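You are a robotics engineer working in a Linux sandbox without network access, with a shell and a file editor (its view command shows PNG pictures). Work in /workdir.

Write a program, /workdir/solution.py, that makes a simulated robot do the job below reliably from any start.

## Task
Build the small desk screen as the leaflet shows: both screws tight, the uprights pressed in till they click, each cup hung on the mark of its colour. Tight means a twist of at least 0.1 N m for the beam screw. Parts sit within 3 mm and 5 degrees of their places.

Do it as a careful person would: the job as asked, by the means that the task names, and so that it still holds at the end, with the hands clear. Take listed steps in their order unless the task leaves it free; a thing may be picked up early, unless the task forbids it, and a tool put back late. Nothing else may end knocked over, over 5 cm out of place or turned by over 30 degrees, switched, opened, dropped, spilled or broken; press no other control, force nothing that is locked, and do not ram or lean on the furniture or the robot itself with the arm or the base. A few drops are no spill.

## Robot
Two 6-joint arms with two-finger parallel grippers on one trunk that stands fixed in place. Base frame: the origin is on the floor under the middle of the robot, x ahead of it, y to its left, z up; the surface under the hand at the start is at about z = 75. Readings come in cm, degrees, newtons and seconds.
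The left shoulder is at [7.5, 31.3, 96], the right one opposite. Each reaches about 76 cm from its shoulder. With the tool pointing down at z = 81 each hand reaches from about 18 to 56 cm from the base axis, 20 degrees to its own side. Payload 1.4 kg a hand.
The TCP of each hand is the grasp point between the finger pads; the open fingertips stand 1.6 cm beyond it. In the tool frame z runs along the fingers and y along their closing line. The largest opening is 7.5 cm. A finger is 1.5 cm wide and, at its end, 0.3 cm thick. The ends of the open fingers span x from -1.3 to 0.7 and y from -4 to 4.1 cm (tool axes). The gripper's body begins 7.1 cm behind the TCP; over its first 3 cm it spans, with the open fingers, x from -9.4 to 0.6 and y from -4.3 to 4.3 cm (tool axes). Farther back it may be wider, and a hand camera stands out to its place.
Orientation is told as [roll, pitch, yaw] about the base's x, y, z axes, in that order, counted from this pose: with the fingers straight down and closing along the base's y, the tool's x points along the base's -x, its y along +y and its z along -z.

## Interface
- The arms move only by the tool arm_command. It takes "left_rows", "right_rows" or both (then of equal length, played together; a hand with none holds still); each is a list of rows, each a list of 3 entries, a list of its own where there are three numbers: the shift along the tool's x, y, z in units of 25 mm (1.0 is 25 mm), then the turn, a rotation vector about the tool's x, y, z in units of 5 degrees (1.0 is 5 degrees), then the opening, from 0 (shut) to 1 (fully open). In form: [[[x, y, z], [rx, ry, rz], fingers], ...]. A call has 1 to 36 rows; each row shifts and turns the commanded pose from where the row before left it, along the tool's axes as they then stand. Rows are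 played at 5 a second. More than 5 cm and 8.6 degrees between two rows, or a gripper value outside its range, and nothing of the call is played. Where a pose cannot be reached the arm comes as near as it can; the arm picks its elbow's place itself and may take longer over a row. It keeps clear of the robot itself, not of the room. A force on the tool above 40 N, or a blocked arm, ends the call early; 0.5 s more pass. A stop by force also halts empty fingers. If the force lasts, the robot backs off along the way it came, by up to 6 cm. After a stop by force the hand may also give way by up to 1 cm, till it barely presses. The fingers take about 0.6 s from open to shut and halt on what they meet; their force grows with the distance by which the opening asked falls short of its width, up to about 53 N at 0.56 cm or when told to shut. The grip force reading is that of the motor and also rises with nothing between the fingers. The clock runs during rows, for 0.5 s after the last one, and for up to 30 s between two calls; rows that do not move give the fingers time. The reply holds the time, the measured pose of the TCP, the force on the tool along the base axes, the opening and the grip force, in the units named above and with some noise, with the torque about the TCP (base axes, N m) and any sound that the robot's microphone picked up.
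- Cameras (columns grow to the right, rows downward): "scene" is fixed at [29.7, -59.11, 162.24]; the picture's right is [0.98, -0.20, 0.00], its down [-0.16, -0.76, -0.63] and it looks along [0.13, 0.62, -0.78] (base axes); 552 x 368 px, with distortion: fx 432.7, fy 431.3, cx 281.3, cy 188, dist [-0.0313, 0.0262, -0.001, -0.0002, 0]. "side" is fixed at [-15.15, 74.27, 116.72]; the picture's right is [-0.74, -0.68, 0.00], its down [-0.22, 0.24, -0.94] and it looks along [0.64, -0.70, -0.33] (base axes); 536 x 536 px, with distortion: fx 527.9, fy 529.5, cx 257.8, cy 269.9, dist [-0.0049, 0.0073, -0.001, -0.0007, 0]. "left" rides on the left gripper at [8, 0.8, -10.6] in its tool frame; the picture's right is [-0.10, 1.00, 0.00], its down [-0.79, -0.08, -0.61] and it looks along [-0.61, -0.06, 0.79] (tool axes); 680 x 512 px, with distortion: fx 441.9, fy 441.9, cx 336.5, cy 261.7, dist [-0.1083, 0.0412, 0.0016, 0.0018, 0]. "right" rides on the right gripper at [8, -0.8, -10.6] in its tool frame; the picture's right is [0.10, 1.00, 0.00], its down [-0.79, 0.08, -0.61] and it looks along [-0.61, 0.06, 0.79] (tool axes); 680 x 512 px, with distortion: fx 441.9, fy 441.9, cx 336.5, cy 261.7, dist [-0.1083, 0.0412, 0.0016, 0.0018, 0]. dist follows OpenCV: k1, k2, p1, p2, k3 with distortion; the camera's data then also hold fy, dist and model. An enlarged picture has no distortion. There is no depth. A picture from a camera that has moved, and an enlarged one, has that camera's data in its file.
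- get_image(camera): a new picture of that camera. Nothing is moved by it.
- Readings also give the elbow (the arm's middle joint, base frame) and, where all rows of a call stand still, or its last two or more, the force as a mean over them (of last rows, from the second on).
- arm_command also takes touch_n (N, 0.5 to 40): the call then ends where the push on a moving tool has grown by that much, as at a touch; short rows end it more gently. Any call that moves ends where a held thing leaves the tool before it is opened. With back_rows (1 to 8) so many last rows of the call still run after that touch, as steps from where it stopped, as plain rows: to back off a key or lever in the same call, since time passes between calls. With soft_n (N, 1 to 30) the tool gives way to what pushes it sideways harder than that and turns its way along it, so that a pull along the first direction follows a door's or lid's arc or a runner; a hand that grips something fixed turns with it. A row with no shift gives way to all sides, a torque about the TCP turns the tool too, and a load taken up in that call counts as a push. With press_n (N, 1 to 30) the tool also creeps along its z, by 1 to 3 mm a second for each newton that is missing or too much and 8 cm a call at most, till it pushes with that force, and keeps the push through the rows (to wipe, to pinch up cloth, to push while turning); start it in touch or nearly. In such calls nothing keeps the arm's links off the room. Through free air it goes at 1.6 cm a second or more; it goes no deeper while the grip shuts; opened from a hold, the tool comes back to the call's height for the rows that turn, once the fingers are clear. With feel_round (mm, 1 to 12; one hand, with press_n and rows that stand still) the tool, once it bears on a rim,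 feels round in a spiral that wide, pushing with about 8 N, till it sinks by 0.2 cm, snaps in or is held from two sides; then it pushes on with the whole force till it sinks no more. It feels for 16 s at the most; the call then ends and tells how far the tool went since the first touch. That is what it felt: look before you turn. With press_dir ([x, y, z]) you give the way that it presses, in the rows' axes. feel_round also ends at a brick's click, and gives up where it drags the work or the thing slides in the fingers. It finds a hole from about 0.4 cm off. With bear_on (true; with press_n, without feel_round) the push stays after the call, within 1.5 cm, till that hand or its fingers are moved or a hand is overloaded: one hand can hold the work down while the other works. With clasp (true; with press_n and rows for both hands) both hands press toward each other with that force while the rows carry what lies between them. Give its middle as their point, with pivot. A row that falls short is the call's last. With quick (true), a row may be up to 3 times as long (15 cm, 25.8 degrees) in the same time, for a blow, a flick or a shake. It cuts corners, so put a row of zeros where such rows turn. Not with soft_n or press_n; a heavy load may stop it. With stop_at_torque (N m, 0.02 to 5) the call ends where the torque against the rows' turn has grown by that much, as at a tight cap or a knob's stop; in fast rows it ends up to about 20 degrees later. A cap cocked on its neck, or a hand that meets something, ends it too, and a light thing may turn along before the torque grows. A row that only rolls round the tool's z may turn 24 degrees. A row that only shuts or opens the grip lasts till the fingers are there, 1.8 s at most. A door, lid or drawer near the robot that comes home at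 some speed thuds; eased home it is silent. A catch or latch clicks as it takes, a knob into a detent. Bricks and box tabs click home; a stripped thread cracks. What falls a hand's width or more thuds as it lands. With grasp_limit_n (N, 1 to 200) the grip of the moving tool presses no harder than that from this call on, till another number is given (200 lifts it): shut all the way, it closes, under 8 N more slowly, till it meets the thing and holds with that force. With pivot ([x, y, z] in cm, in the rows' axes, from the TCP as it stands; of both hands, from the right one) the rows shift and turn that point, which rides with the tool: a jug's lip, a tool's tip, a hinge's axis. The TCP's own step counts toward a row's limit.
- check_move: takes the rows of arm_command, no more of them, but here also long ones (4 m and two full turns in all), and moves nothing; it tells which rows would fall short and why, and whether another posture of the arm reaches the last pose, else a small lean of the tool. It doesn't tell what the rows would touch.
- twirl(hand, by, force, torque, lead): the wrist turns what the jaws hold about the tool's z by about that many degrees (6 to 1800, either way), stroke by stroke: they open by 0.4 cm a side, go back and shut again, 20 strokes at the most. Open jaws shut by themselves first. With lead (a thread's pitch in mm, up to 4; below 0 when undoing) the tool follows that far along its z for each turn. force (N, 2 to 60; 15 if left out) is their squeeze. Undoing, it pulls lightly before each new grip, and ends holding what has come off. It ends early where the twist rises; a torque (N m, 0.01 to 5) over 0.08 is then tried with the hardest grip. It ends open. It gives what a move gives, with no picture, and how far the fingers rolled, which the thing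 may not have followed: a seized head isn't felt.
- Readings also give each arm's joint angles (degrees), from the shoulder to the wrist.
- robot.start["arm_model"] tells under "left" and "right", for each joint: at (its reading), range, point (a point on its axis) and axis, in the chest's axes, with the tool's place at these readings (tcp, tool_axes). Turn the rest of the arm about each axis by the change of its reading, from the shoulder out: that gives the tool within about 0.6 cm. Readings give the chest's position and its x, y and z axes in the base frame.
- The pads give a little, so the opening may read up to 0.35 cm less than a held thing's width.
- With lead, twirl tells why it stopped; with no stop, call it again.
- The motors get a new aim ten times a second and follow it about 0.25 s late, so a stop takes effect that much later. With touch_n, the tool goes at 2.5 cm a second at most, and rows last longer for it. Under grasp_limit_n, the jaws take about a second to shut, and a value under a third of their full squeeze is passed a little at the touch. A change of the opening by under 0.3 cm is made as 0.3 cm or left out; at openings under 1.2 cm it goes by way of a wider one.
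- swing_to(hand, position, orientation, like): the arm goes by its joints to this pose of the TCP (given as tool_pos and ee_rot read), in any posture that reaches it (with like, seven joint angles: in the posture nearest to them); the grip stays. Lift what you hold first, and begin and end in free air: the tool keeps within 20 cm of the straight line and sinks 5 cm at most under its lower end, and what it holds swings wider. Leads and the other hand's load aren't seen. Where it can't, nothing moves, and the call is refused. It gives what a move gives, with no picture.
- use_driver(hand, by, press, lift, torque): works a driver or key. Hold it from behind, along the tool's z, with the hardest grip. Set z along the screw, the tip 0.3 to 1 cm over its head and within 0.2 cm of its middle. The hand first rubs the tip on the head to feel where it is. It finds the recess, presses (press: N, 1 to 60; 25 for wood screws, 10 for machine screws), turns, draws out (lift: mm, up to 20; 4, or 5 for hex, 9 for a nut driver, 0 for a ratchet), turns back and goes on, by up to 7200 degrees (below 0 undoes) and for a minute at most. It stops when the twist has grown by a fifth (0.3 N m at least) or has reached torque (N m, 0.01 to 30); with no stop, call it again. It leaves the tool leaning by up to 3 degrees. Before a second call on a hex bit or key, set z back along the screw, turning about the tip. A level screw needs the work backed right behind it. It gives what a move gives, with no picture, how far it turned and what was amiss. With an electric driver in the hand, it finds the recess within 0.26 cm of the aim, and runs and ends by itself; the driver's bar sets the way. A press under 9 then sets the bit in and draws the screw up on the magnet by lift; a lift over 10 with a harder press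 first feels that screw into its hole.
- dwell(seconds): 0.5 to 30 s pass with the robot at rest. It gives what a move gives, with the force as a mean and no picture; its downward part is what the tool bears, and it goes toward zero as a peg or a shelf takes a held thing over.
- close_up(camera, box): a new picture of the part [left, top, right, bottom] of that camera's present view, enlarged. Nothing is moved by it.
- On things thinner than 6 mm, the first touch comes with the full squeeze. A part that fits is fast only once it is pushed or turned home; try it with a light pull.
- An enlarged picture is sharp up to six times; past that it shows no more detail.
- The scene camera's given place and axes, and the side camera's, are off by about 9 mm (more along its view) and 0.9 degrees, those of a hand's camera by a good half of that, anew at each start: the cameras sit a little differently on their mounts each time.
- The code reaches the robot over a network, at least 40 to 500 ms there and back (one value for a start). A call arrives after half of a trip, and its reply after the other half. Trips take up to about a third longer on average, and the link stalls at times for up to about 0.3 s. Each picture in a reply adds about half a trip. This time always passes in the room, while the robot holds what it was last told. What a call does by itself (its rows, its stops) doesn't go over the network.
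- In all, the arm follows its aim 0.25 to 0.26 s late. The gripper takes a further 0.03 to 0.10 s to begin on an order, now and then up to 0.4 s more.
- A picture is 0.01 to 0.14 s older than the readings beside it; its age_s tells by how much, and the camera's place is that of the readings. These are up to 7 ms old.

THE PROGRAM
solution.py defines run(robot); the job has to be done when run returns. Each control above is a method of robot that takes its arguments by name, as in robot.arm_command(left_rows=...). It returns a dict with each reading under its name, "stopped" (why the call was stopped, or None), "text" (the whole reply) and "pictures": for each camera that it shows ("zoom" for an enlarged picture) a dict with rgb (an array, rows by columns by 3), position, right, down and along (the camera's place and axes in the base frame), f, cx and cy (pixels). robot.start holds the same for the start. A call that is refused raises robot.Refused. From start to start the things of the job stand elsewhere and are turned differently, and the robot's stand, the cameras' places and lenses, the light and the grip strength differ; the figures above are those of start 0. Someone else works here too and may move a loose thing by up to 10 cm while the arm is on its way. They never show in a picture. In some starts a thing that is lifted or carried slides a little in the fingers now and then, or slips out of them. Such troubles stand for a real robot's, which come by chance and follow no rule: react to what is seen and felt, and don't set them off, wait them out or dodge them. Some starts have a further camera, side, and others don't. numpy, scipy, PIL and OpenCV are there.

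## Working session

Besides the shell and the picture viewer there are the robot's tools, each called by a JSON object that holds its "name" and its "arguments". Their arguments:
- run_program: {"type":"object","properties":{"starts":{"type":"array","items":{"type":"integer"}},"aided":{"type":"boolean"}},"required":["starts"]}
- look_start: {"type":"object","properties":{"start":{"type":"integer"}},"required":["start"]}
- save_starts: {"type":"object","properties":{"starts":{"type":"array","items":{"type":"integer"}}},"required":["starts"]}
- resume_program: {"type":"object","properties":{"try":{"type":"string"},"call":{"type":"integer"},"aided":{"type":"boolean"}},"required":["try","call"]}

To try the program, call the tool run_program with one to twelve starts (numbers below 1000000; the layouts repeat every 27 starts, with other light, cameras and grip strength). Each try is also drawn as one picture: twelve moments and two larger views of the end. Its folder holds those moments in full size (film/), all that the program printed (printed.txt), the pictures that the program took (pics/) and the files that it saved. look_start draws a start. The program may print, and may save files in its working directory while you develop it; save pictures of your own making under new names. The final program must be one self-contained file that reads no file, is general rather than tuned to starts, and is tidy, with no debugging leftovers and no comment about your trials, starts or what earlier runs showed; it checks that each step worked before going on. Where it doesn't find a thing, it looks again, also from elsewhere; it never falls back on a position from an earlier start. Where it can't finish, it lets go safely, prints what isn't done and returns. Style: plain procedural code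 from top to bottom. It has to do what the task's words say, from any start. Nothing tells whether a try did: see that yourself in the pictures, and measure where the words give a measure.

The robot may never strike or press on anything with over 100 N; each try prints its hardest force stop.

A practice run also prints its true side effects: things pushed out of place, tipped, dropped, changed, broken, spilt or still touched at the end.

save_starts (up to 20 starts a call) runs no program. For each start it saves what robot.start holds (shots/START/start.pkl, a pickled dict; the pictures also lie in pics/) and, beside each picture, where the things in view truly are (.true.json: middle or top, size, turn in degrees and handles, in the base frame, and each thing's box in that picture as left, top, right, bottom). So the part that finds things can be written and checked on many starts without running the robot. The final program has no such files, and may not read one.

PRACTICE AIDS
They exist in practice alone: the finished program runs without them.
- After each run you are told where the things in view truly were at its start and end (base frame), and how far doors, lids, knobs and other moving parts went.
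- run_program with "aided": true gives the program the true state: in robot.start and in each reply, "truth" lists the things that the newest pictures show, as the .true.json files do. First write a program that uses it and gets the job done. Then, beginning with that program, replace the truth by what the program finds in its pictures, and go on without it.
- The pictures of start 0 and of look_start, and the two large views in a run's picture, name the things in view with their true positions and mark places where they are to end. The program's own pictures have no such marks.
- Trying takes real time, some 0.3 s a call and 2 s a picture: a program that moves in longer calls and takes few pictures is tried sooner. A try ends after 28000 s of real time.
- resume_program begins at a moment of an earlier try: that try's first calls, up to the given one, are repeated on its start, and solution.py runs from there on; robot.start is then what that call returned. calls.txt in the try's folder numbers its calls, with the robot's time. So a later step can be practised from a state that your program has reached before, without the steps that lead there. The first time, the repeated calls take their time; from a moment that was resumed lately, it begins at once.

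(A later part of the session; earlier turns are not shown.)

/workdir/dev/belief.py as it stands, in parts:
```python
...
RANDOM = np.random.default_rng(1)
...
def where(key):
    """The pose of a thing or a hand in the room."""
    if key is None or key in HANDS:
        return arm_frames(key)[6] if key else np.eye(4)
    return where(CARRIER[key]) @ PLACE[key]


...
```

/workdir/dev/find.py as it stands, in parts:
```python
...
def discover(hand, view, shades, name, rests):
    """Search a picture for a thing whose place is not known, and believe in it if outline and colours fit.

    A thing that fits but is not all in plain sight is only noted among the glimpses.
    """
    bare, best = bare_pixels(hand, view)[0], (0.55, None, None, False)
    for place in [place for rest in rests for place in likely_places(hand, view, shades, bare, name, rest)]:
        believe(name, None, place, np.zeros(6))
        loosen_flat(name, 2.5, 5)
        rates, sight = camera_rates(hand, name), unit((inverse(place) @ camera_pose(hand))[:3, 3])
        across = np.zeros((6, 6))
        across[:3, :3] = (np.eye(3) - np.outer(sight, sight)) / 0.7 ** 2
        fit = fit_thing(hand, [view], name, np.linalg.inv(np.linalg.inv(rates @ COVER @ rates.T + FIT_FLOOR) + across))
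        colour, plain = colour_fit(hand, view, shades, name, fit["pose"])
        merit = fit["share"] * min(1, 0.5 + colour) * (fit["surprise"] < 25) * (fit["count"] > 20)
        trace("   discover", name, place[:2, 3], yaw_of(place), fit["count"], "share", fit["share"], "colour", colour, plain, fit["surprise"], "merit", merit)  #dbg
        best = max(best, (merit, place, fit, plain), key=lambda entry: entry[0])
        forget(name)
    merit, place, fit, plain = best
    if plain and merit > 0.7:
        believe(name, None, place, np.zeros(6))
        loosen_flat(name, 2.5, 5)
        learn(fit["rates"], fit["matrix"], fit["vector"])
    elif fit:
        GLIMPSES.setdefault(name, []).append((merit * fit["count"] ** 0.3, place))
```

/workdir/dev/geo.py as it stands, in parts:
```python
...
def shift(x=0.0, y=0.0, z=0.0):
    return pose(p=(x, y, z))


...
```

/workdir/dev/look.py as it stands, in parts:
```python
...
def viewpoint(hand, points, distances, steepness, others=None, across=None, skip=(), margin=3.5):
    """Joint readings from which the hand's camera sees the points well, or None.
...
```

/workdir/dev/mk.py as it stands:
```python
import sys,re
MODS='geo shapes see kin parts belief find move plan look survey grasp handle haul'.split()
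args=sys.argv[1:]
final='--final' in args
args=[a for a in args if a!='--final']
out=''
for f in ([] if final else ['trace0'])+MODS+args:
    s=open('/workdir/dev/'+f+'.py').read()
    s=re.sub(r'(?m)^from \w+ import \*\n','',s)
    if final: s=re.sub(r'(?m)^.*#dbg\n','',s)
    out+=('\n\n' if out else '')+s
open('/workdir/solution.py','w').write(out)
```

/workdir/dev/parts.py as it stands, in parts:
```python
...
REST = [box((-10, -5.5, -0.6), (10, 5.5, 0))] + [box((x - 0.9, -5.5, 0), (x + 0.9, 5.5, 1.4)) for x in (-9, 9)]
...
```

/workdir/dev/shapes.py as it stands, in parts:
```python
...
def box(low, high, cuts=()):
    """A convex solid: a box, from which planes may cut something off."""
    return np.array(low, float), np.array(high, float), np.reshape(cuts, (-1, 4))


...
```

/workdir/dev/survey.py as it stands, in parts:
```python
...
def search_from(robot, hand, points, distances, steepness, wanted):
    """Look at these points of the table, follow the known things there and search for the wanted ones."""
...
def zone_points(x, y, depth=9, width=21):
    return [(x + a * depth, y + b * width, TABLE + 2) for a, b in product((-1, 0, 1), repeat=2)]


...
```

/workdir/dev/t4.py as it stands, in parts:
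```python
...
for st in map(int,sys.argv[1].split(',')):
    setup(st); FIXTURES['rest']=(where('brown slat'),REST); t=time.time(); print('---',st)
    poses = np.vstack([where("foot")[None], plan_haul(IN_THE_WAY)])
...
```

```bash
cd /workdir/dev; cat plan.py look.py survey.py
```

```text
from move import *
# ---------------------------------------------------------------- keeping clear

FIXTURES = {}
HOME = np.array([0, 0, 105, 65, 0, 0])


def outer_points(name):
    """Points on a thing's edges, about a centimetre apart."""
    points = SHAPES[name]["edges"][:, :3]
    return points[np.unique((points / 1.2).round(), axis=0, return_index=True)[1]]


def thing_distance(points, T, solids):
    """Distance of each point from a group of solids; far points get their distance from the box round it."""
    local = apply(inverse(T), points)
    low, high = np.min([solid[0] for solid in solids], 0), np.max([solid[1] for solid in solids], 0)
    distance = solid_distance(local, low, high, ())
    near = distance < 4
    distance[near] = np.min([solid_distance(local[near], *solid) for solid in solids], 0)
    return distance


def sphere_distance(points, centres, radii):
    flat = points.reshape(-1, 3)
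    squares = (flat * flat).sum(1)[:, None] - 2 * flat @ centres.T + (centres * centres).sum(1)
    return (np.sqrt(np.maximum(squares, 0)) - radii).min(1).reshape(points.shape[:-1])


def surroundings(hand, skip=()):
    """What a hand has to keep clear of, as (pose, solids)."""
    groups = [(np.eye(4), [solid]) for key, solid in FURNITURE.items() if key not in skip]
    groups += [group for key, group in FIXTURES.items() if key not in skip]
    return groups + [(where(name), SHAPES[name]["solids"]) for name in PLACE if CARRIER[name] != hand and name not in skip]


def clearance(hand, reads, width, groups, load=None, others=None):
    """For each set of readings, how near the arm and its load (points in the tool's axes) come to anything."""
    frames = arm_frames(hand, reads)
    points, radii = body_spheres(frames, width)
    nearest = np.full(len(reads), 99.0)
    if load is not None:
        load = load @ frames[6][:, :3, :3].transpose(0, 2, 1) + frames[6][:, None, :3, 3]
        nearest = (np.linalg.norm(load[:, ::3, None] - points[:, None, -11:], axis=-1) - radii[-11:]).min((1, 2))
        points, radii = np.concatenate([points, load], 1), np.r_[radii, np.zeros(load.shape[1])]
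    other = OTHER[hand]
    for read in [ARM[other]["read"]] if others is None else others:
        centres, sizes = body_spheres(arm_frames(other, read), ARM[other]["width"])
        nearest = np.minimum(nearest, (sphere_distance(points, centres[::2], sizes[::2] + 1) - radii).min(1))
    for T, solids in groups:
        nearest = np.minimum(nearest, (thing_distance(points, T, solids) - radii).min(1))
    return nearest


def load_points(hand):
    name = held_by(hand)
    return apply(PLACE[name], outer_points(name)) if name else None


def joint_distance(a, b):
    return np.linalg.norm((a - b) * [0.8, 0.7, 0.6, 0.45, 0.45, 0.45], axis=-1)


def find_way(hand, goal, margin):
    """Corners of a path in joint space that keeps a margin from everything, save near its two ends."""
    start, groups, load = ARM[hand]["read"], surroundings(hand), load_points(hand)
    width = max(ARM[hand]["width"], ARM[hand]["grip"])
    ends = clearance(hand, np.array([start, goal]), width, groups, load) - 0.2

    def free(reads):
        needed = np.minimum(ends[0] + 0.12 * joint_distance(reads, start), ends[1] + 0.12 * joint_distance(reads, goal))
        return clearance(hand, reads, width, groups, load) >= np.minimum(needed, margin)

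    def passable(a, b):
        reads = np.linspace(a, b, 3 + int(joint_distance(a, b) / 1.5))
        return free(reads[2::4]).all() and free(reads).all()

    if passable(start, goal):
        return [start, goal]
    for spread in (12, 25, 40):
        along = np.clip(RANDOM.uniform(-0.3, 1.3, (250, 1)), 0, 1)
        nodes = start + along * (goal - start) + RANDOM.normal(size=(250, 6)) * RANDOM.uniform(0.3, 1, (250, 1)) * spread
        nodes = np.clip(nodes, LOWEST + [4, 4, 25, 4, 4, 4], HIGHEST - 4)
        nodes = np.vstack([start, goal, nodes[free(nodes)][:80]])
        cost, passed = joint_distance(nodes[:, None], nodes[None]) + 3, set()
        for _ in range(120):
            lengths, before = dijkstra(cost, indices=0, return_predecessors=True)
            if np.isinf(lengths[1]):
                break
            way = [1]
            while way[0]:
                way.insert(0, before[way[0]])
            for a, b in zip(way, way[1:]):
                if (a, b) not in passed and not passable(nodes[a], nodes[b]):
                    cost[a, b] = cost[b, a] = np.inf
                    break
                passed.add((a, b))
            else:
                return nodes[way]
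    return None


def travel(robot, hand, goal):
    """Go through free air to these joint readings; tells whether the arm got there."""
    if ARM[hand].pop("lost", False):
        take_aim(robot, hand)
    corners = next((way for way in (find_way(hand, goal, margin) for margin in (2.5, 1.4)) if way is not None), None)
    trace("  travel", hand, goal, "corners", None if corners is None else len(corners))  #dbg
    if corners is None:
        return False
    reads = []
    for a, b in zip(corners, corners[1:]):
        part = np.linspace(0, 1, 4 + int(joint_distance(a, b) / (2.2 if held_by(hand) else 3.2)))[1:, None]
        reads += list(a + (b - a) * (part - 0.8 * np.sin(2 * np.pi * part) / (2 * np.pi)))
    return not track(robot, hand, reads)["stopped"]
from plan import *
# ---------------------------------------------------------------- looking


def take_view(robot, hand):
    return make_view(robot.get_image(camera=hand)["pictures"][hand])


def take_close_views(robot, hand, view, spots):
    """Enlarged pictures round spots, each a point of the room and a radius."""
    views = []
    for point, radius in spots:
        point = apply(inverse(camera_pose(hand)), [point])
        half = np.clip(radius * view["f"][0] / max(point[0, 2], 1), 45, 200) * view["size"] / view["size"][1]
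        if in_picture(view, point)[0] and half[1] < 200:
            middle = np.clip(project(view, point)[0], half, view["size"] - half)
            corners = np.r_[middle - half, middle + half].round().astype(int).tolist()
            views.append(make_view(robot.close_up(camera=hand, box=corners)["pictures"]["zoom"]))
    return views


def look(robot, hand, names, spots=()):
    """Take pictures with one hand and follow these things in them; tells the share of each that was seen."""
    view = take_view(robot, hand)
    views = [view] + take_close_views(robot, hand, view, spots)
    shares = {name: follow(hand, views, name) for name in names if name in PLACE}
    show(hand, views)  #dbg
    return shares


def viewpoint(hand, points, distances, steepness, others=None, across=None, skip=(), margin=3.5):
    """Joint readings from which the hand's camera sees the points well, or None.

    The camera looks down at about the given steepness, across a given direction if one is given,
    and the arm keeps clear of the other one at each of the readings others.
    """
    count, middle = 6000, np.mean(points, 0)
    azimuth, rise = RANDOM.uniform(-np.pi, np.pi, count), np.radians(np.clip(RANDOM.normal(steepness, 15, count), 8, 88))
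    sight = np.c_[np.cos(azimuth) * np.cos(rise), np.sin(azimuth) * np.cos(rise), -np.sin(rise)]
    distance = RANDOM.uniform(*distances, count)
    right = unit(np.cross(sight, Z))
    cameras = np.zeros((count, 4, 4)) + np.eye(4)
    aside = Rotation.from_euler("zyx", RANDOM.normal((0, 0, -17), (30, 14, 6), (count, 3)), degrees=True).as_matrix()
    cameras[:, :3, :3] = np.stack([right, np.cross(sight, right), sight], -1) @ aside
    cameras[:, :3, 3] = middle - sight * distance[:, None]
    reads, room = reading_for(hand, cameras @ inverse(ARM[hand]["mount"]))
    local = (np.array(points) - cameras[:, None, :3, 3]) @ cameras[:, :3, :3]
    u, v = abs(local[..., 0]) / np.maximum(local[..., 2], 1), local[..., 1] / np.maximum(local[..., 2], 1)
    framed = ((u < 0.7) & (abs(v) < 0.54) & ((v < -0.16) | (u > 0.22 + 0.8 * v + ARM[hand]["width"] / 26))).mean(1)
    merit = 3 * framed - distance / 30 - abs(np.degrees(rise) - steepness) / 50
    merit -= (joint_distance(reads, ARM[hand]["read"]) + joint_distance(reads, HOME)) / 150
    if across is not None:
        merit += abs(np.cross(unit(sight * [1, 1, 0]), unit(across * [1, 1, 0]))[:, 2])
    order = [k for k in np.argsort(-merit) if room[k] > 5][:250]
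    if not order:
        return None
    clear = clearance(hand, reads[order], ARM[hand]["width"], surroundings(hand), load_points(hand), others) > margin
    other = OTHER[hand]
    solids = body_solids(arm_frames(other, None if others is None else others[0]), ARM[other]["width"], True)
    solids += [(where(name),) + solid for name in PLACE if name not in skip for solid in SHAPES[name]["solids"]]
    order = np.array(order)[clear][:30]
    for k in order:
        merit[k] -= 3 * hidden(local[k], [(inverse(cameras[k]) @ solid[0],) + solid[1:] for solid in solids]).mean()
    trace("  viewpoint", hand, middle, clear.sum(), *([] if not len(order) else [cameras[max(order, key=merit.__getitem__)][:3, 3], merit[order].max(), framed[max(order, key=merit.__getitem__)]]))  #dbg
    return reads[max(order, key=merit.__getitem__)] if len(order) else None
from look import *
# ---------------------------------------------------------------- looking for things

REST_HEIGHT = {"foot": 0, "beam": 0, "rail": 0, "pen": 0, "note": 0, "clip": 0, "teal slat": 0.6, "beige slat": 0.6, "brown slat": 0.6,
               "spacer 1": 0, "spacer 2": 0, "full block": 0}
ZONES = [("left", 58, 5), ("right", 38, -14), ("left", 60, 33), ("right", 52, -20), ("left", 35, 30)]


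def resting_ways(name):
    return [shift(z=TABLE + REST_HEIGHT[name])]


def search_from(robot, hand, points, distances, steepness, wanted):
    """Look at these points of the table, follow the known things there and search for the wanted ones."""
    goal = viewpoint(hand, points, distances, steepness, margin=2.2)
    if goal is None or not travel(robot, hand, goal):
        return
    view = take_view(robot, hand)
    for name in list(PLACE):
        follow(hand, [view], name, 0.65)
    shades = colour_shades(hand, view)
    for name in wanted:
        if name not in PLACE:
            discover(hand, view, shades, name, resting_ways(name))
    show(hand, [view])  #dbg


def zone_points(x, y, depth=9, width=21):
    return [(x + a * depth, y + b * width, TABLE + 2) for a, b in product((-1, 0, 1), repeat=2)]


def nearer_hand(point):
    hand = "left" if point[1] > 0 else "right"
    return OTHER[hand] if held_by(hand) else hand


def seek(robot, wanted, zones):
    """Search the zones of the table for things, with a closer look at whatever was only glimpsed."""
    for number, (hand, x, y) in enumerate(3 * zones):
        if all(name in PLACE for name in wanted):
            break
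        search_from(robot, hand, zone_points(x, y), (32, 60), 55, wanted)
        for name in wanted * ((number + 1) % len(zones) == 0):
            for _, place in sorted(GLIMPSES.pop(name, []), key=lambda glimpse: -glimpse[0])[:2]:
                if name not in PLACE:
                    points = apply(place, 1.15 * outer_points(name))
                    search_from(robot, nearer_hand(place[:3, 3]), points[RANDOM.integers(len(points), size=24)], (25, 55), 55, wanted)
    return all(name in PLACE for name in wanted)


def unpack_block():
    """Tell the block and the fittings in it apart."""
    believe("block", "full block", np.eye(4), np.zeros(6))
    attach("block", None)
    forget("full block")
    for name, offset in FITTINGS.items():
        believe(name, "block", shift(*offset), [0.05, 0.05, 0.03, 1, 1, 2 * (name in UPRIGHTS)])


def survey(robot):
    """Find all the parts, keeping above whatever may stand on the table."""
    FIXTURES["unseen"] = (np.eye(4), [box((24, -55, TABLE), (80, 60, 93))])
    for hand in HANDS:
        set_grip(robot, hand, 5)
        follow_fingers(hand, take_view(robot, hand))
        set_grip(robot, hand, 0.5)
    found = seek(robot, list(REST_HEIGHT), ZONES)
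    if found:
        unpack_block()
        FIXTURES["rest"] = (where("brown slat"), REST)
        del FIXTURES["unseen"]
    return found
```

```bash
cd /workdir/dev; cat grasp.py handle.py haul.py x1.py lay.py off.py trace0.py mont.py
```

```text
from survey import *
# ---------------------------------------------------------------- choosing how to hold a part


def grasp_pose(point, heading, lean):
    """The tool at a point of a part, closing across the heading and leaning so that the fingers point along it."""
    return shift(*point) @ spin(Z, heading) @ spin(Y, -lean) @ pose(DOWN)


def tip_depth(lean):
    """How far the lowest corner of the fingers lies below the TCP."""
    return 1.65 * np.cos(np.radians(lean)) + 0.72 * abs(np.sin(np.radians(lean)))


def grasps_of(name):
    """Ways to hold a part, each as the tool's pose on it, the width between the fingers and how much it is disliked."""
    kind, ways = name.split()[0] if name not in SLATS else "slat", []
    if kind == "foot":
        for heading, lean in product(range(0, 360, 10), range(20, 51, 5)):
            ways.append((grasp_pose((STUD, 0, tip_depth(lean) + 1.3), heading, lean), 1.2, lean / 30))
    if kind == "spacer":
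        for heading, lean, back in product(range(0, 360, 10), range(0, 56, 5), (0, 0.6)):
            point = turn(Z, heading) @ (-back - 0.8 * np.sin(np.radians(lean)), 0, tip_depth(lean) + 0.4 + lean / 60)
            ways.append((grasp_pose(point, heading, lean), 5.2, lean / 12 + 4 * back))
    if kind == "screw":
        for heading, lean in product(range(0, 360, 10), (0, 8, 16)):
            point = turn(Z, heading) @ (-1.5 * np.sin(np.radians(lean)), 0, 1.65 * np.cos(np.radians(lean)) - 0.1)
            ways.append((grasp_pose(point, heading, lean), 1.1, lean / 3))
    if kind == "upright":
        for heading, lean, height in product((0, 180), range(-50, 71, 10), (7, 9, 11, 13)):
            ways.append((grasp_pose((0, 0, height), heading, lean), 2.05, abs(lean) / 20 + height / 5))
    if kind in ("beam", "rail", "slat"):
        width, spare, far = {"beam": (4.0, 0.35, 2), "rail": (2.2, 0.25, 6), "slat": (1.2, 0.8, 6)}[kind]
        for heading, lean, along in product((0, 180), range(-30, 41, 5), range(-far, far + 1, 2)):
            ways.append((grasp_pose((along, 0, tip_depth(lean) + spare), heading, lean), width, abs(lean) / 15 + 3 * abs(along) / far))
    if kind in CUPS:
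        half, length, top = CUPS[name]
        for heading, lean, depth in product((0, 180), range(-50, 51, 10), (0.3, 1.3)):
            ways.append((grasp_pose((0, -HOOK / 2, top - 0.4 - depth), heading + 90, lean), 2 * half, abs(lean) / 20))
            ways.append((grasp_pose((0, 0.14 - length, top - 0.4 - depth), heading, lean), 0.28, 1 + abs(lean) / 20))
    return np.array([way[0] for way in ways]), np.array([way[1] for way in ways]), np.array([way[2] for way in ways])


def likenesses(name):
    """The turns of a part that leave it looking the same."""
    period = SHAPES[name]["period"] or 10
    return np.array([spin(Z, angle) for angle in range(0, 360, period)])


def opening_for(width):
    return min(OPEN, width + 1.4 + width / 12)


def tool_merit(hand, tools, width, groups, rise):
    """How good each of many tool poses is: room for the joints there and higher up, and distance from things."""
    reads, room = reading_for(hand, tools)
    room = np.minimum(room, reading_for(hand, shift(z=rise) @ tools)[1] + 2)
    merit = np.minimum(room, 16) / 2 - 4 * np.maximum(5 - room, 0)
    for size in np.unique(width[room > 0]):
        these = (room > 0) & (width == size)
        clear = clearance(hand, reads[these], opening_for(size), groups, others=[])
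        merit[these] += 20 * np.minimum(clear - 0.05, 0)
    return merit


def choose_grasp(hand, name, goals, rise, skip=()):
    """The best way to take a part that is to end at one of the goals: (merit, tool on the part, width, goal)."""
    tools, widths, dislike = grasps_of(name)
    groups = surroundings(hand, [name, *skip])
    first = tool_merit(hand, where(name) @ tools, widths, surroundings(hand, skip), 4)
    good = np.argsort(dislike - first)[:max(12, 600 // len(goals))]
    second = tool_merit(hand, (goals[:, None] @ tools[good]).reshape(-1, 4, 4), np.tile(widths[good], len(goals)), groups, rise)
    second = second.reshape(len(goals), -1)
    merit = np.minimum(first[good], second) + 0.2 * (first[good] + second) - dislike[good]
    goal, way = np.unravel_index(merit.argmax(), merit.shape)
    trace("  grasp", hand, name, "merit", merit.max(), first[good[way]], second[goal, way], "at", tools[good[way]][:3, 3], "lean", tilt_of(tools[good[way]] @ pose(DOWN)), widths[good[way]])  #dbg
    return min(first[good[way]], second[goal, way]), tools[good[way]], widths[good[way]], goals[goal]


def way_out(hand, tool, width, groups):
    """A pose some way up and back from this one that is clear of things, with a clear line between the two."""
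    ends = [shift(z=up) @ tool @ shift(z=-back) for up, back in product((0, 2, 4, 6, 8), (0, 2, 4, 6, 8)) if up + back > 3]
    ways = [straight_way(hand, tool, end, 8) for end in ends]
    clear = clearance(hand, np.vstack([reads for reads, _ in ways]), width, groups, others=[]).reshape(len(ends), 8)
    room = np.array([room.min() for _, room in ways])
    length = np.array([np.linalg.norm(gap(tool, end)[:3]) for end in ends])
    return ends[np.argmax(8 * np.minimum(clear.min(1), 0.3) + np.minimum(clear[:, -1], 2) + np.minimum(room, 6) / 2 - length / 8)]
from grasp import *
# ---------------------------------------------------------------- taking and setting down

PINCH_ROOM = np.array([0.2, 0.12, 0.12, 2, 2, 2])


def neighbours(name, count=3):
    """The things nearest to this one, which steady the camera's pose in a picture of it."""
    others = sorted((other for other in PLACE if other != name), key=lambda other: np.linalg.norm(gap(where(name), where(other))[:3]))
    return others[:count]


def go_home(robot, hand):
    return travel(robot, hand, HOME + [35 * SIDE[hand], 0, 0, 0, 0, 0])


def tool_for(name, place):
    """The pose of the tool at which the part that it holds is at this place in the room."""
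    return place @ inverse(PLACE[name])


def small_spot(name):
    return [(where(name)[:3, 3], 2.5)] if name in SCREWS else []


def is_there(robot, hand, name):
    """Look whether a part is still where it was, and learn its place more exactly."""
    view = take_view(robot, hand)
    views = [view] + take_close_views(robot, hand, view, small_spot(name))
    for other in neighbours(name):
        follow(hand, views, other, 0.65)
    share = follow(hand, views, name, 0.55)
    colour = colour_fit(hand, view, colour_shades(hand, view), name, inverse(camera_pose(hand)) @ where(name))[0]
    show(hand, views)  #dbg
    trace("  is there", name, share, colour)  #dbg
    return share > 0


def reach_for(robot, hand, name, tool, width):
    """Bring the open fingers round a part; tells whether it was there to be taken."""
    opening = opening_for(width)
    above = way_out(hand, where(name) @ tool, opening, surroundings(hand))
    ARM[hand]["grip"] = opening
    if not travel(robot, hand, reading_for(hand, above)[0]) or not is_there(robot, hand, name):
        return False
    glide(robot, hand, where(name) @ tool @ nudge(gap(where(name) @ tool, above) * 0.3))
    if not is_there(robot, hand, name):
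        return False
    glide(robot, hand, shift(z=0.15) @ where(name) @ tool, 0.5)
    settle(robot, hand, where(name) @ tool, np.eye(4), PINCH_ROOM * (0.4 if name in SCREWS else 1))
    return True


def let_go(robot, hand, name, carrier):
    """Open the fingers and draw the hand away."""
    relax(robot, hand)
    if CARRIER[name] == hand:
        attach(name, carrier)
    set_grip(robot, hand, opening_for(ARM[hand]["width"]))
    glide(robot, hand, way_out(hand, where(hand), ARM[hand]["width"], surroundings(hand)), 0.6)


def take(robot, hand, name, goals, rise):
    """Pick a part up in a way that suits one of the goals; gives that goal, or None."""
    merit, tool, width, goal = choose_grasp(hand, name, goals, rise)
    if not reach_for(robot, hand, name, tool, width):
        return None
    set_grip(robot, hand, 0)
    trace("  gripped", name, ARM[hand]["width"], width, gap(where(name) @ tool, where(hand)))  #dbg
    attach(name, hand)
    loosen(name, [0.12, 0.12, 0.08, 1.5, 1.5, 1.5])
    glide(robot, hand, shift(z=1.5) @ where(hand), 0.4)
    glide(robot, hand, shift(z=2.5) @ where(hand), 0.6)
    look(robot, hand, [name], small_spot(name))
    trace("  in hand", name, gap(inverse(tool), PLACE[name]), ARM[hand]["width"])  #dbg
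    return goal


def set_down(robot, hand, name, place):
    """Carry a part to a place on the table and leave it there."""
    if not travel(robot, hand, reading_for(hand, tool_for(name, shift(z=3) @ place))[0]):
        return False
    look(robot, hand, [name])
    glide(robot, hand, tool_for(name, shift(z=-0.3) @ place), 0.4)
    let_go(robot, hand, name, None)
    loosen(name, [0.3, 0.3, 0.3, 2, 2, 2])
    suppose(name, None, place, [9, 9, 0.01, 0.02, 0.02, 90])
    return is_there(robot, hand, name)
from handle import *
# ---------------------------------------------------------------- bringing the foot within reach
# Pulled by one stud, the foot trails like a cart whose axle lies TRAIL behind that stud.

TRAIL = 18.0
SITE, SITE_ROOM = np.array([39.5, 1.0, -145.0]), np.array([2.5, 3.0, 14.0])
IN_THE_WAY = ["beam", "rail"] + list(CUPS)


def trailing_places(foot, tracks):
    """The foot's places (x, y, yaw) as its stud follows each of the tracks."""
    axle, places = apply(foot, (STUD - TRAIL, 0, 0))[:2], []
    for stud in np.moveaxis(tracks, -2, 0):
        along = unit(stud - axle)
        axle = stud - TRAIL * along
        places.append(np.concatenate([stud - STUD * along, np.degrees(np.arctan2(along[..., 1:], along[..., :1]))], -1))
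    return np.stack(places, -2)


def plan_haul(skip):
    """Places through which the foot can be pulled to the building site, clear of the things that stay."""
    foot = where("foot")
    start, part = apply(foot, (STUD, 0, 0))[:2], np.linspace(0, 1, 25)[1:, None]
    ends = apply(flat_poses(SITE), (STUD, 0, 0))[:2] + RANDOM.normal(size=(1500, 1, 2)) * 3.5
    bends = RANDOM.normal(size=(1500, 1, 2)) * np.linalg.norm(ends - start, axis=-1, keepdims=True) / 6
    places = trailing_places(foot, start + (ends - start) * part + 4 * part * (1 - part) * bends)
    cost = (((places[:, -1] - SITE) / SITE_ROOM) ** 2).sum(1) + (bends[:, 0] ** 2).sum(1) / 20
    places, cost = places[np.argsort(cost)[:200]], np.sort(cost)[:200]
    rim = [(x, y, 0.5) for x in np.linspace(-17, 17, 12) for y in (-5, 5)] + [(x, y, 0.5) for x in (-19, 19) for y in (-2, 2)]
    poses = shift(z=TABLE) @ flat_poses(places[:, 1::2])
    points = np.array(rim) @ poses[..., :3, :3].swapaxes(-1, -2) + poses[..., None, :3, 3]
    nearest = np.min([thing_distance(points, *group).min(-1) for group in surroundings("right", skip + ["foot", "table", "leaflet"])], 0)
    cost += 3 * np.maximum(2.5 - nearest.min(1), 0) ** 2 + np.maximum(4 - nearest[:, -1], 0) ** 2
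    cost += np.maximum(21 - points[:, -1, :24, 0].min(1), 0) ** 2
    trace("  haul plan", places[cost.argmin(), -1], cost.min(), nearest[cost.argmin()].min())  #dbg
    return shift(z=TABLE) @ flat_poses(places[cost.argmin()])


def swept_space(poses, tool):
    """Spheres that the foot and the hand on its stud pass through."""
    centres, radii = body_spheres(arm_frames("right", reading_for("right", poses @ tool)[0]), 2)
    plate = np.vstack([apply(T, [(x, y, 1) for x in range(-18, 19, 3) for y in (-3, 3)]) for T in poses])
    low = centres[..., 2] - radii < TABLE + 12
    return np.vstack([plate, centres[low]]), np.r_[np.full(len(plate), 2.5), (radii + 0 * low)[low]]


def parking_places(name, swept):
    """Free places on the table for a part, nearest first."""
    here, points = where(name), outer_points(name)
    places = np.c_[RANDOM.uniform((23, -48), (56, -10), (2500, 2)), yaw_of(here) + RANDOM.normal(size=2500) * 10]
    poses = shift(z=TABLE) @ flat_poses(places)
    points = points[RANDOM.permutation(len(points))[:60]] @ poses[:, :3, :3].swapaxes(1, 2) + poses[:, None, :3, 3]
    nearest = np.min([thing_distance(points, *group).min(-1) for group in surroundings("right", [name, "table"])], 0)
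    cost = np.hypot(*(places[:, :2] - here[:2, 3]).T * [[2], [1]]) / 10 + abs(wrap(places[:, 2] + 90, 180)) / 10
    cost += np.maximum(5 - nearest, 0) + 20 * np.maximum(2 - nearest, 0) + 5 * np.maximum(22 - points[..., 0].min(1), 0)
    cost += np.maximum(-52 - points[..., 1].min(1), 0) * (0.2 if name in ("beam", "rail") else 5)
    cost += 5 * np.maximum(3 - sphere_distance(points[:, ::2], swept[0][::5], swept[1][::5]).min(1), 0)
    trace("  parking", name, places[cost.argmin()], cost.min())  #dbg
    return poses[np.argsort(cost)[:3]]


def clear_the_way(robot):
    """Set aside the parts that lie where the foot has to pass."""
    poses = np.vstack([where("foot")[None], plan_haul(IN_THE_WAY)])
    swept = swept_space(poses, choose_grasp("right", "foot", poses[-1:], 0, IN_THE_WAY)[1])
    for name in IN_THE_WAY:
        if sphere_distance(apply(where(name), outer_points(name)), *swept).min() < 1.2:
            goal = take(robot, "right", name, parking_places(name, swept), 3)
            if goal is None or not set_down(robot, "right", name, goal):
                return False
            checkpoint("parked_" + name)  #dbg
    return True


def haul_foot(robot):
    """Pull the foot by its right stud to where both hands can work on it."""
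    poses = plan_haul([])
    _, tool, width, _ = choose_grasp("right", "foot", poses[-1:], 0)
    if not reach_for(robot, "right", "foot", tool, width):
        return False
    set_grip(robot, "right", 0)
    tool, force = inverse(where("foot")) @ where("right"), None
    for _ in range(25):
        stud = apply(where("foot"), (STUD, 0, 0))
        ahead = np.linalg.norm(poses[:, :3, 3] + STUD * poses[:, :3, 0] - stud, axis=1)
        if ahead[-1] < 1.2:
            break
        goal = poses[min(np.flatnonzero(ahead < 3.5).max(initial=0), len(poses) - 1)]
        goal = shift(z=TABLE) @ flat_poses(trailing_places(where("foot"), np.linspace(stud, apply(goal, (STUD, 0, 0)), 4)[1:, :2])[-1])
        force = 7 * unit(apply(goal, (STUD, 0, 0)) - stud) if force is None else force
        glide(robot, "right", goal @ tool, 0.7, force)
        reached = apply(where("right") @ inverse(tool), (STUD, 0, 0))
        force = force + 1.5 * (apply(goal, (STUD, 0, 0)) - reached) * [1, 1, 0]
        force = force * min(1, 22 / np.linalg.norm(force))
        PLACE["foot"] = shift(z=TABLE) @ flat_poses(trailing_places(where("foot"), np.linspace(stud, reached, 4)[1:, :2])[-1])
        loosen_flat("foot", 0.8, 3)
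        loosen(("right", "slack"), [0.2, 0.2, 0.2, 0.6, 0.6, 0.3])
        share = look(robot, "right", ["foot"])["foot"]
        trace("  haul", where("foot")[:2, 3], yaw_of(where("foot")), "force", force, "slip", gap(where("foot") @ tool, where("right")), share, ARM["right"]["width"])  #dbg
        if ahead[-1] > 8:
            poses = plan_haul([])
    let_go(robot, "right", "foot", None)
    loosen_flat("foot", 0.5, 2)
    return is_there(robot, "right", "foot")
def body(robot):
    begin_belief(robot.start); begin_driving(robot)
    print('survey',survey(robot)); checkpoint('survey')
    go_home(robot,'left')
    print('clear',clear_the_way(robot)); checkpoint('clear')
    print('haul',haul_foot(robot)); checkpoint('haul')
def run(robot): harness(robot,body)
from grasp import *
import devlib,pickle,sys
np.set_printoptions(precision=1,suppress=True,linewidth=170)
def setup(st):
    begin_belief(pickle.load(open(f'/workdir/shots/{st}/start.pkl','rb'))); FIXTURES.clear()
    for h in HANDS: ARM[h]['grip']=7.5; ARM[h]['read']=HOME+[40*SIDE[h],0,0,0,0,0]
    T=devlib.truth_poses(devlib.truth_of(st)); g=lambda k:[t for n,t in T if n==k]
    for n in('foot','beam','rail','pen','clip','note'): believe(n,None,g(n)[0],np.zeros(6))
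    for n,t in zip(SPACERS,sorted(g('spacer'),key=lambda t:t[0,3])): believe(n,None,t,np.zeros(6))
    for n,t in zip(('teal slat','brown slat','beige slat'),sorted(g('slat'),key=lambda t:t[0,3])): believe(n,None,t,np.zeros(6))
    u=sorted(g('upright'),key=lambda t:t[1,3]); B=u[0]@shift(0.26,-1.5,-3); believe('block',None,B,np.zeros(6))
    for n,o in FITTINGS.items(): believe(n,'block',shift(*o),np.zeros(6))
    FIXTURES['rest']=(where('brown slat')@shift(z=-0.6),[box((-10,-5.5,0),(10,5.5,2))])
if __name__=='__main__':
  for st in range(20):
    setup(st); out=[]
    for n in SPACERS+SCREWS+UPRIGHTS:
        tools,w,dis=grasps_of(n)
        m=tool_merit('left',where(n)@tools,w,surroundings('left',[n]),3); k=(m-dis).argmax()
        out.append(f'{n[:2]}{where(n)[:2,3].round().astype(int)} m{m[k]:.1f} l{tilt_of(tools[k]@pose(DOWN)):.0f}')
    print(st,*out)
from devrun import *
import devrun,survey,sys,glob,json,time
import devlib
np.set_printoptions(precision=2,suppress=True,linewidth=170)
def load(run):
    V,L=pickle.load(open(run+'/log.pkl','rb'))
    fs=devlib.picfiles(run); ns=[e[0] for e in L if e[1] in('get_image','close_up')]
    for hand,reads,(n,pic) in V:
        pic['rgb']=cv2.imread(fs[ns.index(n)])[...,::-1].copy()
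    return V
def one(n,st,upto=99,verbose=False):
    run=devlib.run_dir(n,st); V=load(run)
    TRACE[:]=[open(f'/tmp/off_{st}.txt','w')]
    begin_belief(pickle.load(open(f'/workdir/shots/{st}/start.pkl','rb')))
    GLIMPSES.clear(); t=time.process_time(); found={}; ims=[]
    for i,(hand,reads,(k,pic)) in enumerate(V[:upto]):
        for h in HANDS: arm_has_moved(h,reads[h][0]); ARM[h]['width']=reads[h][1]
        view=make_view(pic); trace('VIEW',i,hand)
        if i<2: follow_fingers(hand,view); continue
        search_view(hand,view,REST_HEIGHT); ims.append(overlay(hand,view))
        for name in PLACE: found.setdefault(name,i)
    res=against_truth(devlib.truth_of(st)); m=np.median([r[1] for r in res],0); res=[(n,d-m,a,b) for n,d,a,b in res]
    print(st,'cpu %.1f'%(time.process_time()-t),'missing',[(n,len(GLIMPSES.get(n,[]))) for n in REST_HEIGHT if n not in PLACE],' '.join(f'{n[:5]}@{found[n]}:{np.linalg.norm(d):.1f}/{a:.0f}' for n,d,a,_ in res))
    return ims
if __name__=='__main__':
    for st in sys.argv[2].split(','):
        ims=one(int(sys.argv[1]),int(st))
    import mont; mont.mont(ims,4,450)
import numpy as _np
TRACE=[]
def _fmt(x):
    if isinstance(x,(float,_np.floating)): return f'{x:.2f}'
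    if isinstance(x,_np.ndarray): return '['+' '.join(f'{v:.2f}' for v in x.ravel())+']'
    if isinstance(x,(list,tuple)): return '('+' '.join(_fmt(v) for v in x)+')'
    return str(x)
def trace(*a):
    s=' '.join(_fmt(x) for x in a)
    if TRACE: TRACE[0].write(s+'\n'); TRACE[0].flush()
def show(*a): pass
def checkpoint(*a): pass
import sys,cv2,numpy as np,glob
def mont(files,cols,w,out='/tmp/g.png',gain=1.0):
    ims=[]
    for f in files:
        im=cv2.imread(f) if isinstance(f,str) else f
        h=int(w*512/680); im=cv2.resize(im,(w,h),interpolation=cv2.INTER_AREA if im.shape[1]>w else cv2.INTER_CUBIC)
        if gain!=1: im=(255*(im/255.)**(1/gain)).astype(np.uint8)
        if isinstance(f,str): cv2.putText(im,f.split('/')[-1][:-4],(3,14),0,0.45,(0,255,255),1)
        ims.append(im)
    while len(ims)%cols: ims.append(np.zeros_like(ims[0]))
    cv2.imwrite(out,np.vstack([np.hstack(ims[i:i+cols]) for i in range(0,len(ims),cols)]))
def picfiles(n):
    run=glob.glob(f'/workdir/runs/{int(n):03d}_*')[0]
    return sorted([f for f in glob.glob(f'{run}/pics/*.png') if '/000_' not in f],key=lambda f:int(f.split('/')[-1].split('_')[0]))
if __name__=='__main__':
    import os
    if os.path.exists('/tmp/g.png'): os.remove('/tmp/g.png')
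    fs=picfiles(sys.argv[1])
    cols,w=int(sys.argv[2]),int(sys.argv[3])
    ids=[]
    for a in sys.argv[4].split(','):
        if '-' in a: x,y=a.split('-'); ids+=range(int(x),int(y)+1)
        else: ids.append(int(a))
    mont([fs[i] for i in ids],cols,w,gain=float(sys.argv[5]) if len(sys.argv)>5 else 1)
```

View /workdir/start0/pics/000_scene.png

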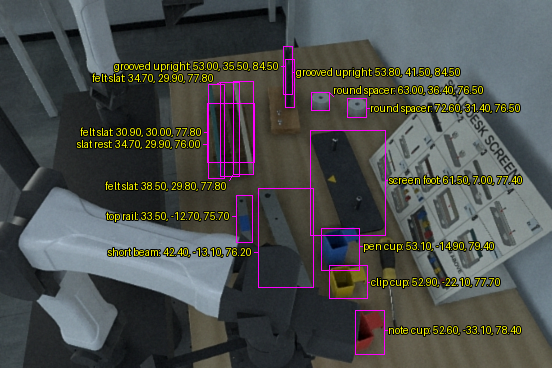

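```bash
cd /workdir; ls runs; cat dev/devlib.py; ls runs/015*; grep -n "viewpoint\|discover spacer" runs/015*/trace.txt | cut -c1-200 | head -50
```

```text
002_start7
003_start0
004_start4
005_start4
006_start4
007_start6
008_start4
009_start0
009_start1
009_start2
009_start8
010_start0
010_start1
011_start2
012_start2
013_start0
014_start1
014_start11
014_start14
014_start2
014_start3
014_start5
014_start6
014_start9
015_start0
from see import *
import pickle,glob,json,os
from scipy.spatial.transform import Rotation as Rot
np.set_printoptions(precision=2,suppress=True,linewidth=170)
KIND={'screen foot':('foot',2.4),'round spacer':('spacer',1.5),'short beam':('beam',1.2),'felt slat':('slat',2.2),'top rail':('rail',0.7),'grooved upright':('upright',7.0),'beam screw':('screw',-0.8),'fittings block':('block',1.1),'pen cup':('pen',4.4),'clip cup':('clip',2.7),'note cup':('note',3.4)}
def cam_pose(p): return pose(np.c_[p['right'],p['down'],p['along']],p['position'])
def ortho(T):
    u,_,v=np.linalg.svd(T[:3,:3]); return pose(u@v,T[:3,3])
def truth_of(start):
    seen={}
    for f in glob.glob(f'/workdir/shots/{start}/pics/*.true.json'):
        for t in json.load(open(f))['things']: seen[(t['name'],tuple(t['centre']))]=t
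    return [seen[k] for k in sorted(seen)]
def truth_poses(things):
    out=[]
    for t in things:
        if t['name'] in KIND:
            k,dz=KIND[t['name']]; c=t['centre']; out.append([k,flat_pose(c[0],c[1],t['yaw'],c[2]-dz)])
    return out
def draw(view,items,solids_of=None,gain=1.6,scale=1):
    im=(255*(np.clip(view['rgb'],0,255)/255)**(1/gain)).astype(np.uint8)[...,::-1]
    im=cv2.resize(im,None,fx=scale,fy=scale,interpolation=cv2.INTER_CUBIC)
    for i,(o,T) in enumerate(items):
        sol=[(T2,)+s for j,(o2,T2) in enumerate(items) if j!=i for s in o2['solids']]
        e=visible_edges(view,o,T,sol)
        if len(e['local'])==0: continue
        at,n,_,_=edge_pixels(view,e,T)
        off,there,_=find_edges(view,at,n,2)
        for p,ok in zip((at+0.5)*scale-0.5,there&(abs(off)<1.2)):
            cv2.circle(im,(int(p[0]*8),int(p[1]*8)),7,(0,255,0) if ok else (0,0,255),-1,cv2.LINE_AA,3)
    return im
def run_dir(n,st=None): return glob.glob(f'/workdir/runs/{n:03d}_start{"*" if st is None else st}')[0]
def picfiles(run): return sorted([f for f in glob.glob(f'{run}/pics/*.png') if '/000_' not in f],key=lambda f:int(f.split('/')[-1].split('_')[0]))
def run_log(n,st=None):
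    run=run_dir(n,st)
    L=pickle.load(open(run+'/log.pkl','rb'))
    if 'rgb' not in L[0]['pic']:
        for e,f in zip(L,picfiles(run)): e['pic']['rgb']=cv2.imread(f)[...,::-1].copy()
    return L
def cam_mount(h):
    s=SIDE[h]
    al=unit(np.array([-0.6093,-0.0598*s,0.7907])); ri=unit(np.array([-0.0976*s,0.9952,0])); ri=unit(ri-al*(ri@al))
    return pose(np.c_[ri,np.cross(al,ri),al],[7.955,0.782*s,-10.63])
FINGERS=pickle.load(open('/workdir/dev/fing.pkl','rb'))
def finger_mask(view,h,op,mount):
    V=FINGERS[0]; s=SIDE[h]; m=np.zeros(view['rgb'].shape[:2],np.uint8); Ti=inverse(mount)
    def px(p,sg):
        q=np.array(p)*[1,sg*s,1]+[0,sg*s*op/2,0]; q=np.vstack([np.linspace(q[i],q[i+1],6) for i in range(len(q)-1)])
        return project(view,apply(Ti,q))
    for o,i,sg in(('Ao','Ai',-1),('Bo','Bi',1)):
        cv2.fillPoly(m,[px(np.vstack([V[o],[[0.6,2.6,-7.2],[-9,0.3,-7.2]],V[i][::-1]]),sg).astype(np.int32)],1)
    cv2.fillPoly(m,[px([[0.7,-9,-6.3],[0.7,6,-6.3],[0.7,6,-9],[0.7,-9,-9],[0.7,-9,-6.3]],1).astype(np.int32)],1)
    k=int(0.12*view['f'][0]/13)+2
    view['free']=cv2.dilate(m,np.ones((2*k+1,2*k+1),np.uint8))==0
def merged(items):
    E=[];sol=[]
    for o,T in items:
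        e=o['edges'].copy(); e[:,:3]=apply(T,e[:,:3])
        for a in(3,6,9): e[:,a:a+3]=e[:,a:a+3]@T[:3,:3].T
        E.append(e); sol+=[(T,)+s for s in o['solids']]
    return dict(solids=[],edges=np.vstack(E)),sol
calls.txt
cp_clear.pkl
cp_haul.pkl
cp_survey.pkl
film
film.png
log.pkl
ov_0010_left.jpg
ov_0012_right.jpg
ov_0014_left.jpg
ov_0016_right.jpg
ov_0018_left.jpg
ov_0020_left.jpg
ov_0022_right.jpg
ov_0024_left.jpg
ov_0026_right.jpg
ov_0028_left.jpg
ov_0030_left.jpg
ov_0032_right.jpg
ov_0034_left.jpg
ov_0036_right.jpg
ov_0038_left.jpg
ov_0041_right.jpg
ov_0043_right.jpg
ov_0057_right.jpg
pics
printed.txt
solution.py
trace.txt
3:  viewpoint left [58.00 5.00 77.00] 45 [37.54 18.81 114.63] -0.40 0.67
35:   discover spacer 1 [33.17 -7.28] -41.70 37 share 0.38 colour 0.33 True 1.08 merit 0.32
36:   discover spacer 1 [43.21 -19.56] 30.84 34 share 0.19 colour 0.60 True 2.02 merit 0.19
38:   discover spacer 2 [33.03 -7.46] -37.68 34 share 0.36 colour 0.61 True 0.03 merit 0.36
42:  viewpoint right [38.00 -14.00 77.00] 19 [45.44 -36.75 115.90] -0.41 0.67
68:   discover spacer 1 [61.72 -53.86] 109.25 17 share 0.40 colour 1.00 False 1.99 merit 0.00
70:   discover spacer 2 [61.89 -54.22] 140.18 19 share 0.38 colour 1.00 False 0.13 merit 0.00
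74:  viewpoint left [60.00 33.00 77.00] 69 [32.35 50.23 113.67] 0.15 0.89
95:   discover spacer 1 [72.87 30.82] -25.66 34 share 0.93 colour 0.87 True 0.05 merit 0.93
97:   discover spacer 2 [40.13 3.95] 177.17 35 share 0.42 colour 0.55 True 0.08 merit 0.42
98:   discover spacer 2 [40.80 0.47] 8.79 33 share 0.45 colour 0.42 True 9.48 merit 0.41
102:  viewpoint right [52.00 -20.00 77.00] 50 [26.97 -40.54 114.39] -0.16 0.89
126:  viewpoint left [35.00 30.00 77.00] 37 [18.49 46.70 111.32] 0.13 0.78
140:  viewpoint left [58.00 5.00 77.00] 59 [34.46 27.03 119.09] -0.30 0.78
151:   discover spacer 2 [17.13 -37.38] -120.12 25 share 0.28 colour 0.60 True 11.75 merit 0.28
152:   discover spacer 2 [17.14 -47.71] -80.06 19 share 0.28 colour 0.64 False 1.01 merit 0.00
153:   discover spacer 2 [16.92 -35.83] -101.51 24 share 0.29 colour 0.60 True 3.82 merit 0.29
155:  viewpoint right [38.00 -14.00 77.00] 30 [32.99 -39.81 116.58] -0.15 0.67
169:   discover spacer 2 [54.91 -53.94] 0.87 15 share 0.22 colour 1.00 False 5.37 merit 0.00
171:  viewpoint left [60.00 33.00 77.00] 76 [38.22 52.39 116.65] -0.41 0.78
186:   discover spacer 2 [63.52 36.05] -137.12 17 share 0.94 colour 0.38 False 0.19 merit 0.00
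188:  viewpoint right [52.00 -20.00 77.00] 48 [35.13 -45.69 115.59] -0.63 0.89
202:   discover spacer 2 [56.68 -55.35] -16.63 31 share 0.47 colour 0.97 True 0.47 merit 0.47
204:  viewpoint left [35.00 30.00 77.00] 43 [22.71 41.95 110.98] -0.16 0.78
214:   discover spacer 2 [61.85 36.58] 98.25 15 share 0.96 colour 1.00 False 2.34 merit 0.00
216:  viewpoint left [58.00 5.00 77.00] 64 [30.52 31.99 117.64] -0.04 0.89
231:   discover spacer 2 [63.11 35.91] 48.96 12 share 0.90 colour 1.00 False 0.07 merit 0.00
233:  viewpoint right [38.00 -14.00 77.00] 36 [36.65 -37.18 112.94] 0.03 0.67
245:  viewpoint left [60.00 33.00 77.00] 71 [28.68 35.99 126.62] -0.26 0.89
260:   discover spacer 2 [63.36 36.62] 4.19 17 share 0.97 colour 0.71 False 0.73 merit 0.00
262:  viewpoint right [52.00 -20.00 77.00] 49 [32.81 -41.83 118.82] -0.54 0.89
276:   discover spacer 2 [55.02 -54.01] 121.17 14 share 0.35 colour 1.00 False 2.56 merit 0.00
278:  viewpoint left [35.00 30.00 77.00] 39 [22.58 42.14 110.23] -0.11 0.78
288:   discover spacer 2 [61.81 36.34] 111.78 13 share 0.95 colour 1.00 False 1.94 merit 0.00
```

```bash
cd /workdir/dev; python3 - <<'E'
import re
s=open('find.py').read()
s=s.replace('''(fit["surprise"] < 25) * (fit["count"] > 20)
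''','''(fit["surprise"] < 25) * (fit["count"] >= 10)
''')
s=s.replace('''        best = max(best, (merit, place, fit, plain), key=lambda entry: entry[0])''','''        best = max(best, (merit, place, fit, plain and fit["count"] > 20), key=lambda entry: entry[0])''')
open('find.py','w').write(s)
s=open('survey.py').read()
s=s.replace('''def search_from(robot, hand, points, distances, steepness, wanted):''','''def search_from(robot, hand, points, distances, wanted, across=None):''')
s=s.replace('''viewpoint(hand, points, distances, steepness, margin=2.2)''','''viewpoint(hand, points, distances, 55, across=across, margin=2.2)''')
s=s.replace('''search_from(robot, hand, zone_points(x, y), (32, 60), 55, wanted)''','''search_from(robot, hand, zone_points(x, y), (32, 60), wanted, None if number < len(zones) else RANDOM.normal(size=3))''')
s=s.replace('''(25, 55), 55, wanted)''','''(25, 55), wanted)''')
open('survey.py','w').write(s)
s=open('lay.py').read()
s=s.replace("(where('brown slat')@shift(z=-0.6),[box((-10,-5.5,0),(10,5.5,2))])","(where('brown slat'),REST)")
open('lay.py','w').write(s)
E
python3 mk.py devrun x1
```

```text
(no output)
```

{"name": "run_program", "arguments": {"starts": [0], "aided": true}}

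```text
start 0: the program ran to its end; ended at 271 s after 151 calls; force stops 0; side effects: none; picture: runs/016_start0/film.png
truly, at the start (base frame, cm): screen foot middle [61.5, 7.0, 77.4], turned -90.0 degrees; round spacer middle [72.6, 31.4, 76.5], turned -164.0 degrees; round spacer middle [63.0, 36.4, 76.5], turned -167.0 degrees; short beam middle [42.4, -13.1, 76.2], turned -84.0 degrees; felt slat middle [34.7, 29.9, 77.8], turned -92.0 degrees; felt slat middle [38.5, 29.8, 77.8], turned -92.0 degrees; felt slat middle [30.9, 30.0, 77.8], turned -92.0 degrees; top rail middle [33.5, -12.7, 75.7], turned -92.0 degrees; pen cup middle [53.1, -14.9, 79.4], turned -84.0 degrees; clip cup middle [52.9, -22.1, 77.7], turned -92.0 degrees; note cup middle [52.6, -33.1, 78.4], turned -83.0 degrees; beam screw middle [49.5, 32.5, 77.2], turned 172.0 degrees; grooved upright middle [53.8, 41.5, 84.5], turned -98.0 degrees; beam screw middle [49.0, 28.5, 77.2], turned 172.0 degrees; grooved upright middle [53.0, 35.5, 84.5], turned -98.0 degrees; slat rest middle [34.7, 29.9, 76.0], turned -92.0 degrees
truly, at the end (base frame, cm): screen foot middle [43.6, 7.9, 77.4], turned -130.0 degrees; round spacer middle [72.6, 31.4, 76.5], turned -164.0 degrees; round spacer middle [63.0, 36.4, 76.5], turned -167.0 degrees; short beam middle [42.3, -34.6, 76.2], turned -90.0 degrees; felt slat middle [34.7, 29.9, 77.8], turned -92.0 degrees; felt slat middle [38.5, 29.8, 77.8], turned -92.0 degrees; felt slat middle [30.9, 30.0, 77.8], turned -92.0 degrees; top rail middle [26.2, -31.1, 75.7], turned -86.0 degrees; pen cup middle [54.9, -43.8, 79.4], turned -89.0 degrees; clip cup middle [52.9, -22.1, 77.7], turned -92.0 degrees; note cup middle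 [52.6, -33.1, 78.4], turned -83.0 degrees; beam screw middle [49.5, 32.5, 77.2], turned 172.0 degrees; grooved upright middle [53.8, 41.5, 84.5], turned -98.0 degrees; beam screw middle [49.0, 28.5, 77.2], turned 172.0 degrees; grooved upright middle [53.0, 35.5, 84.5], turned -98.0 degrees; slat rest middle [34.7, 29.9, 76.0], turned -92.0 degrees
survey True
clear True
haul True
```

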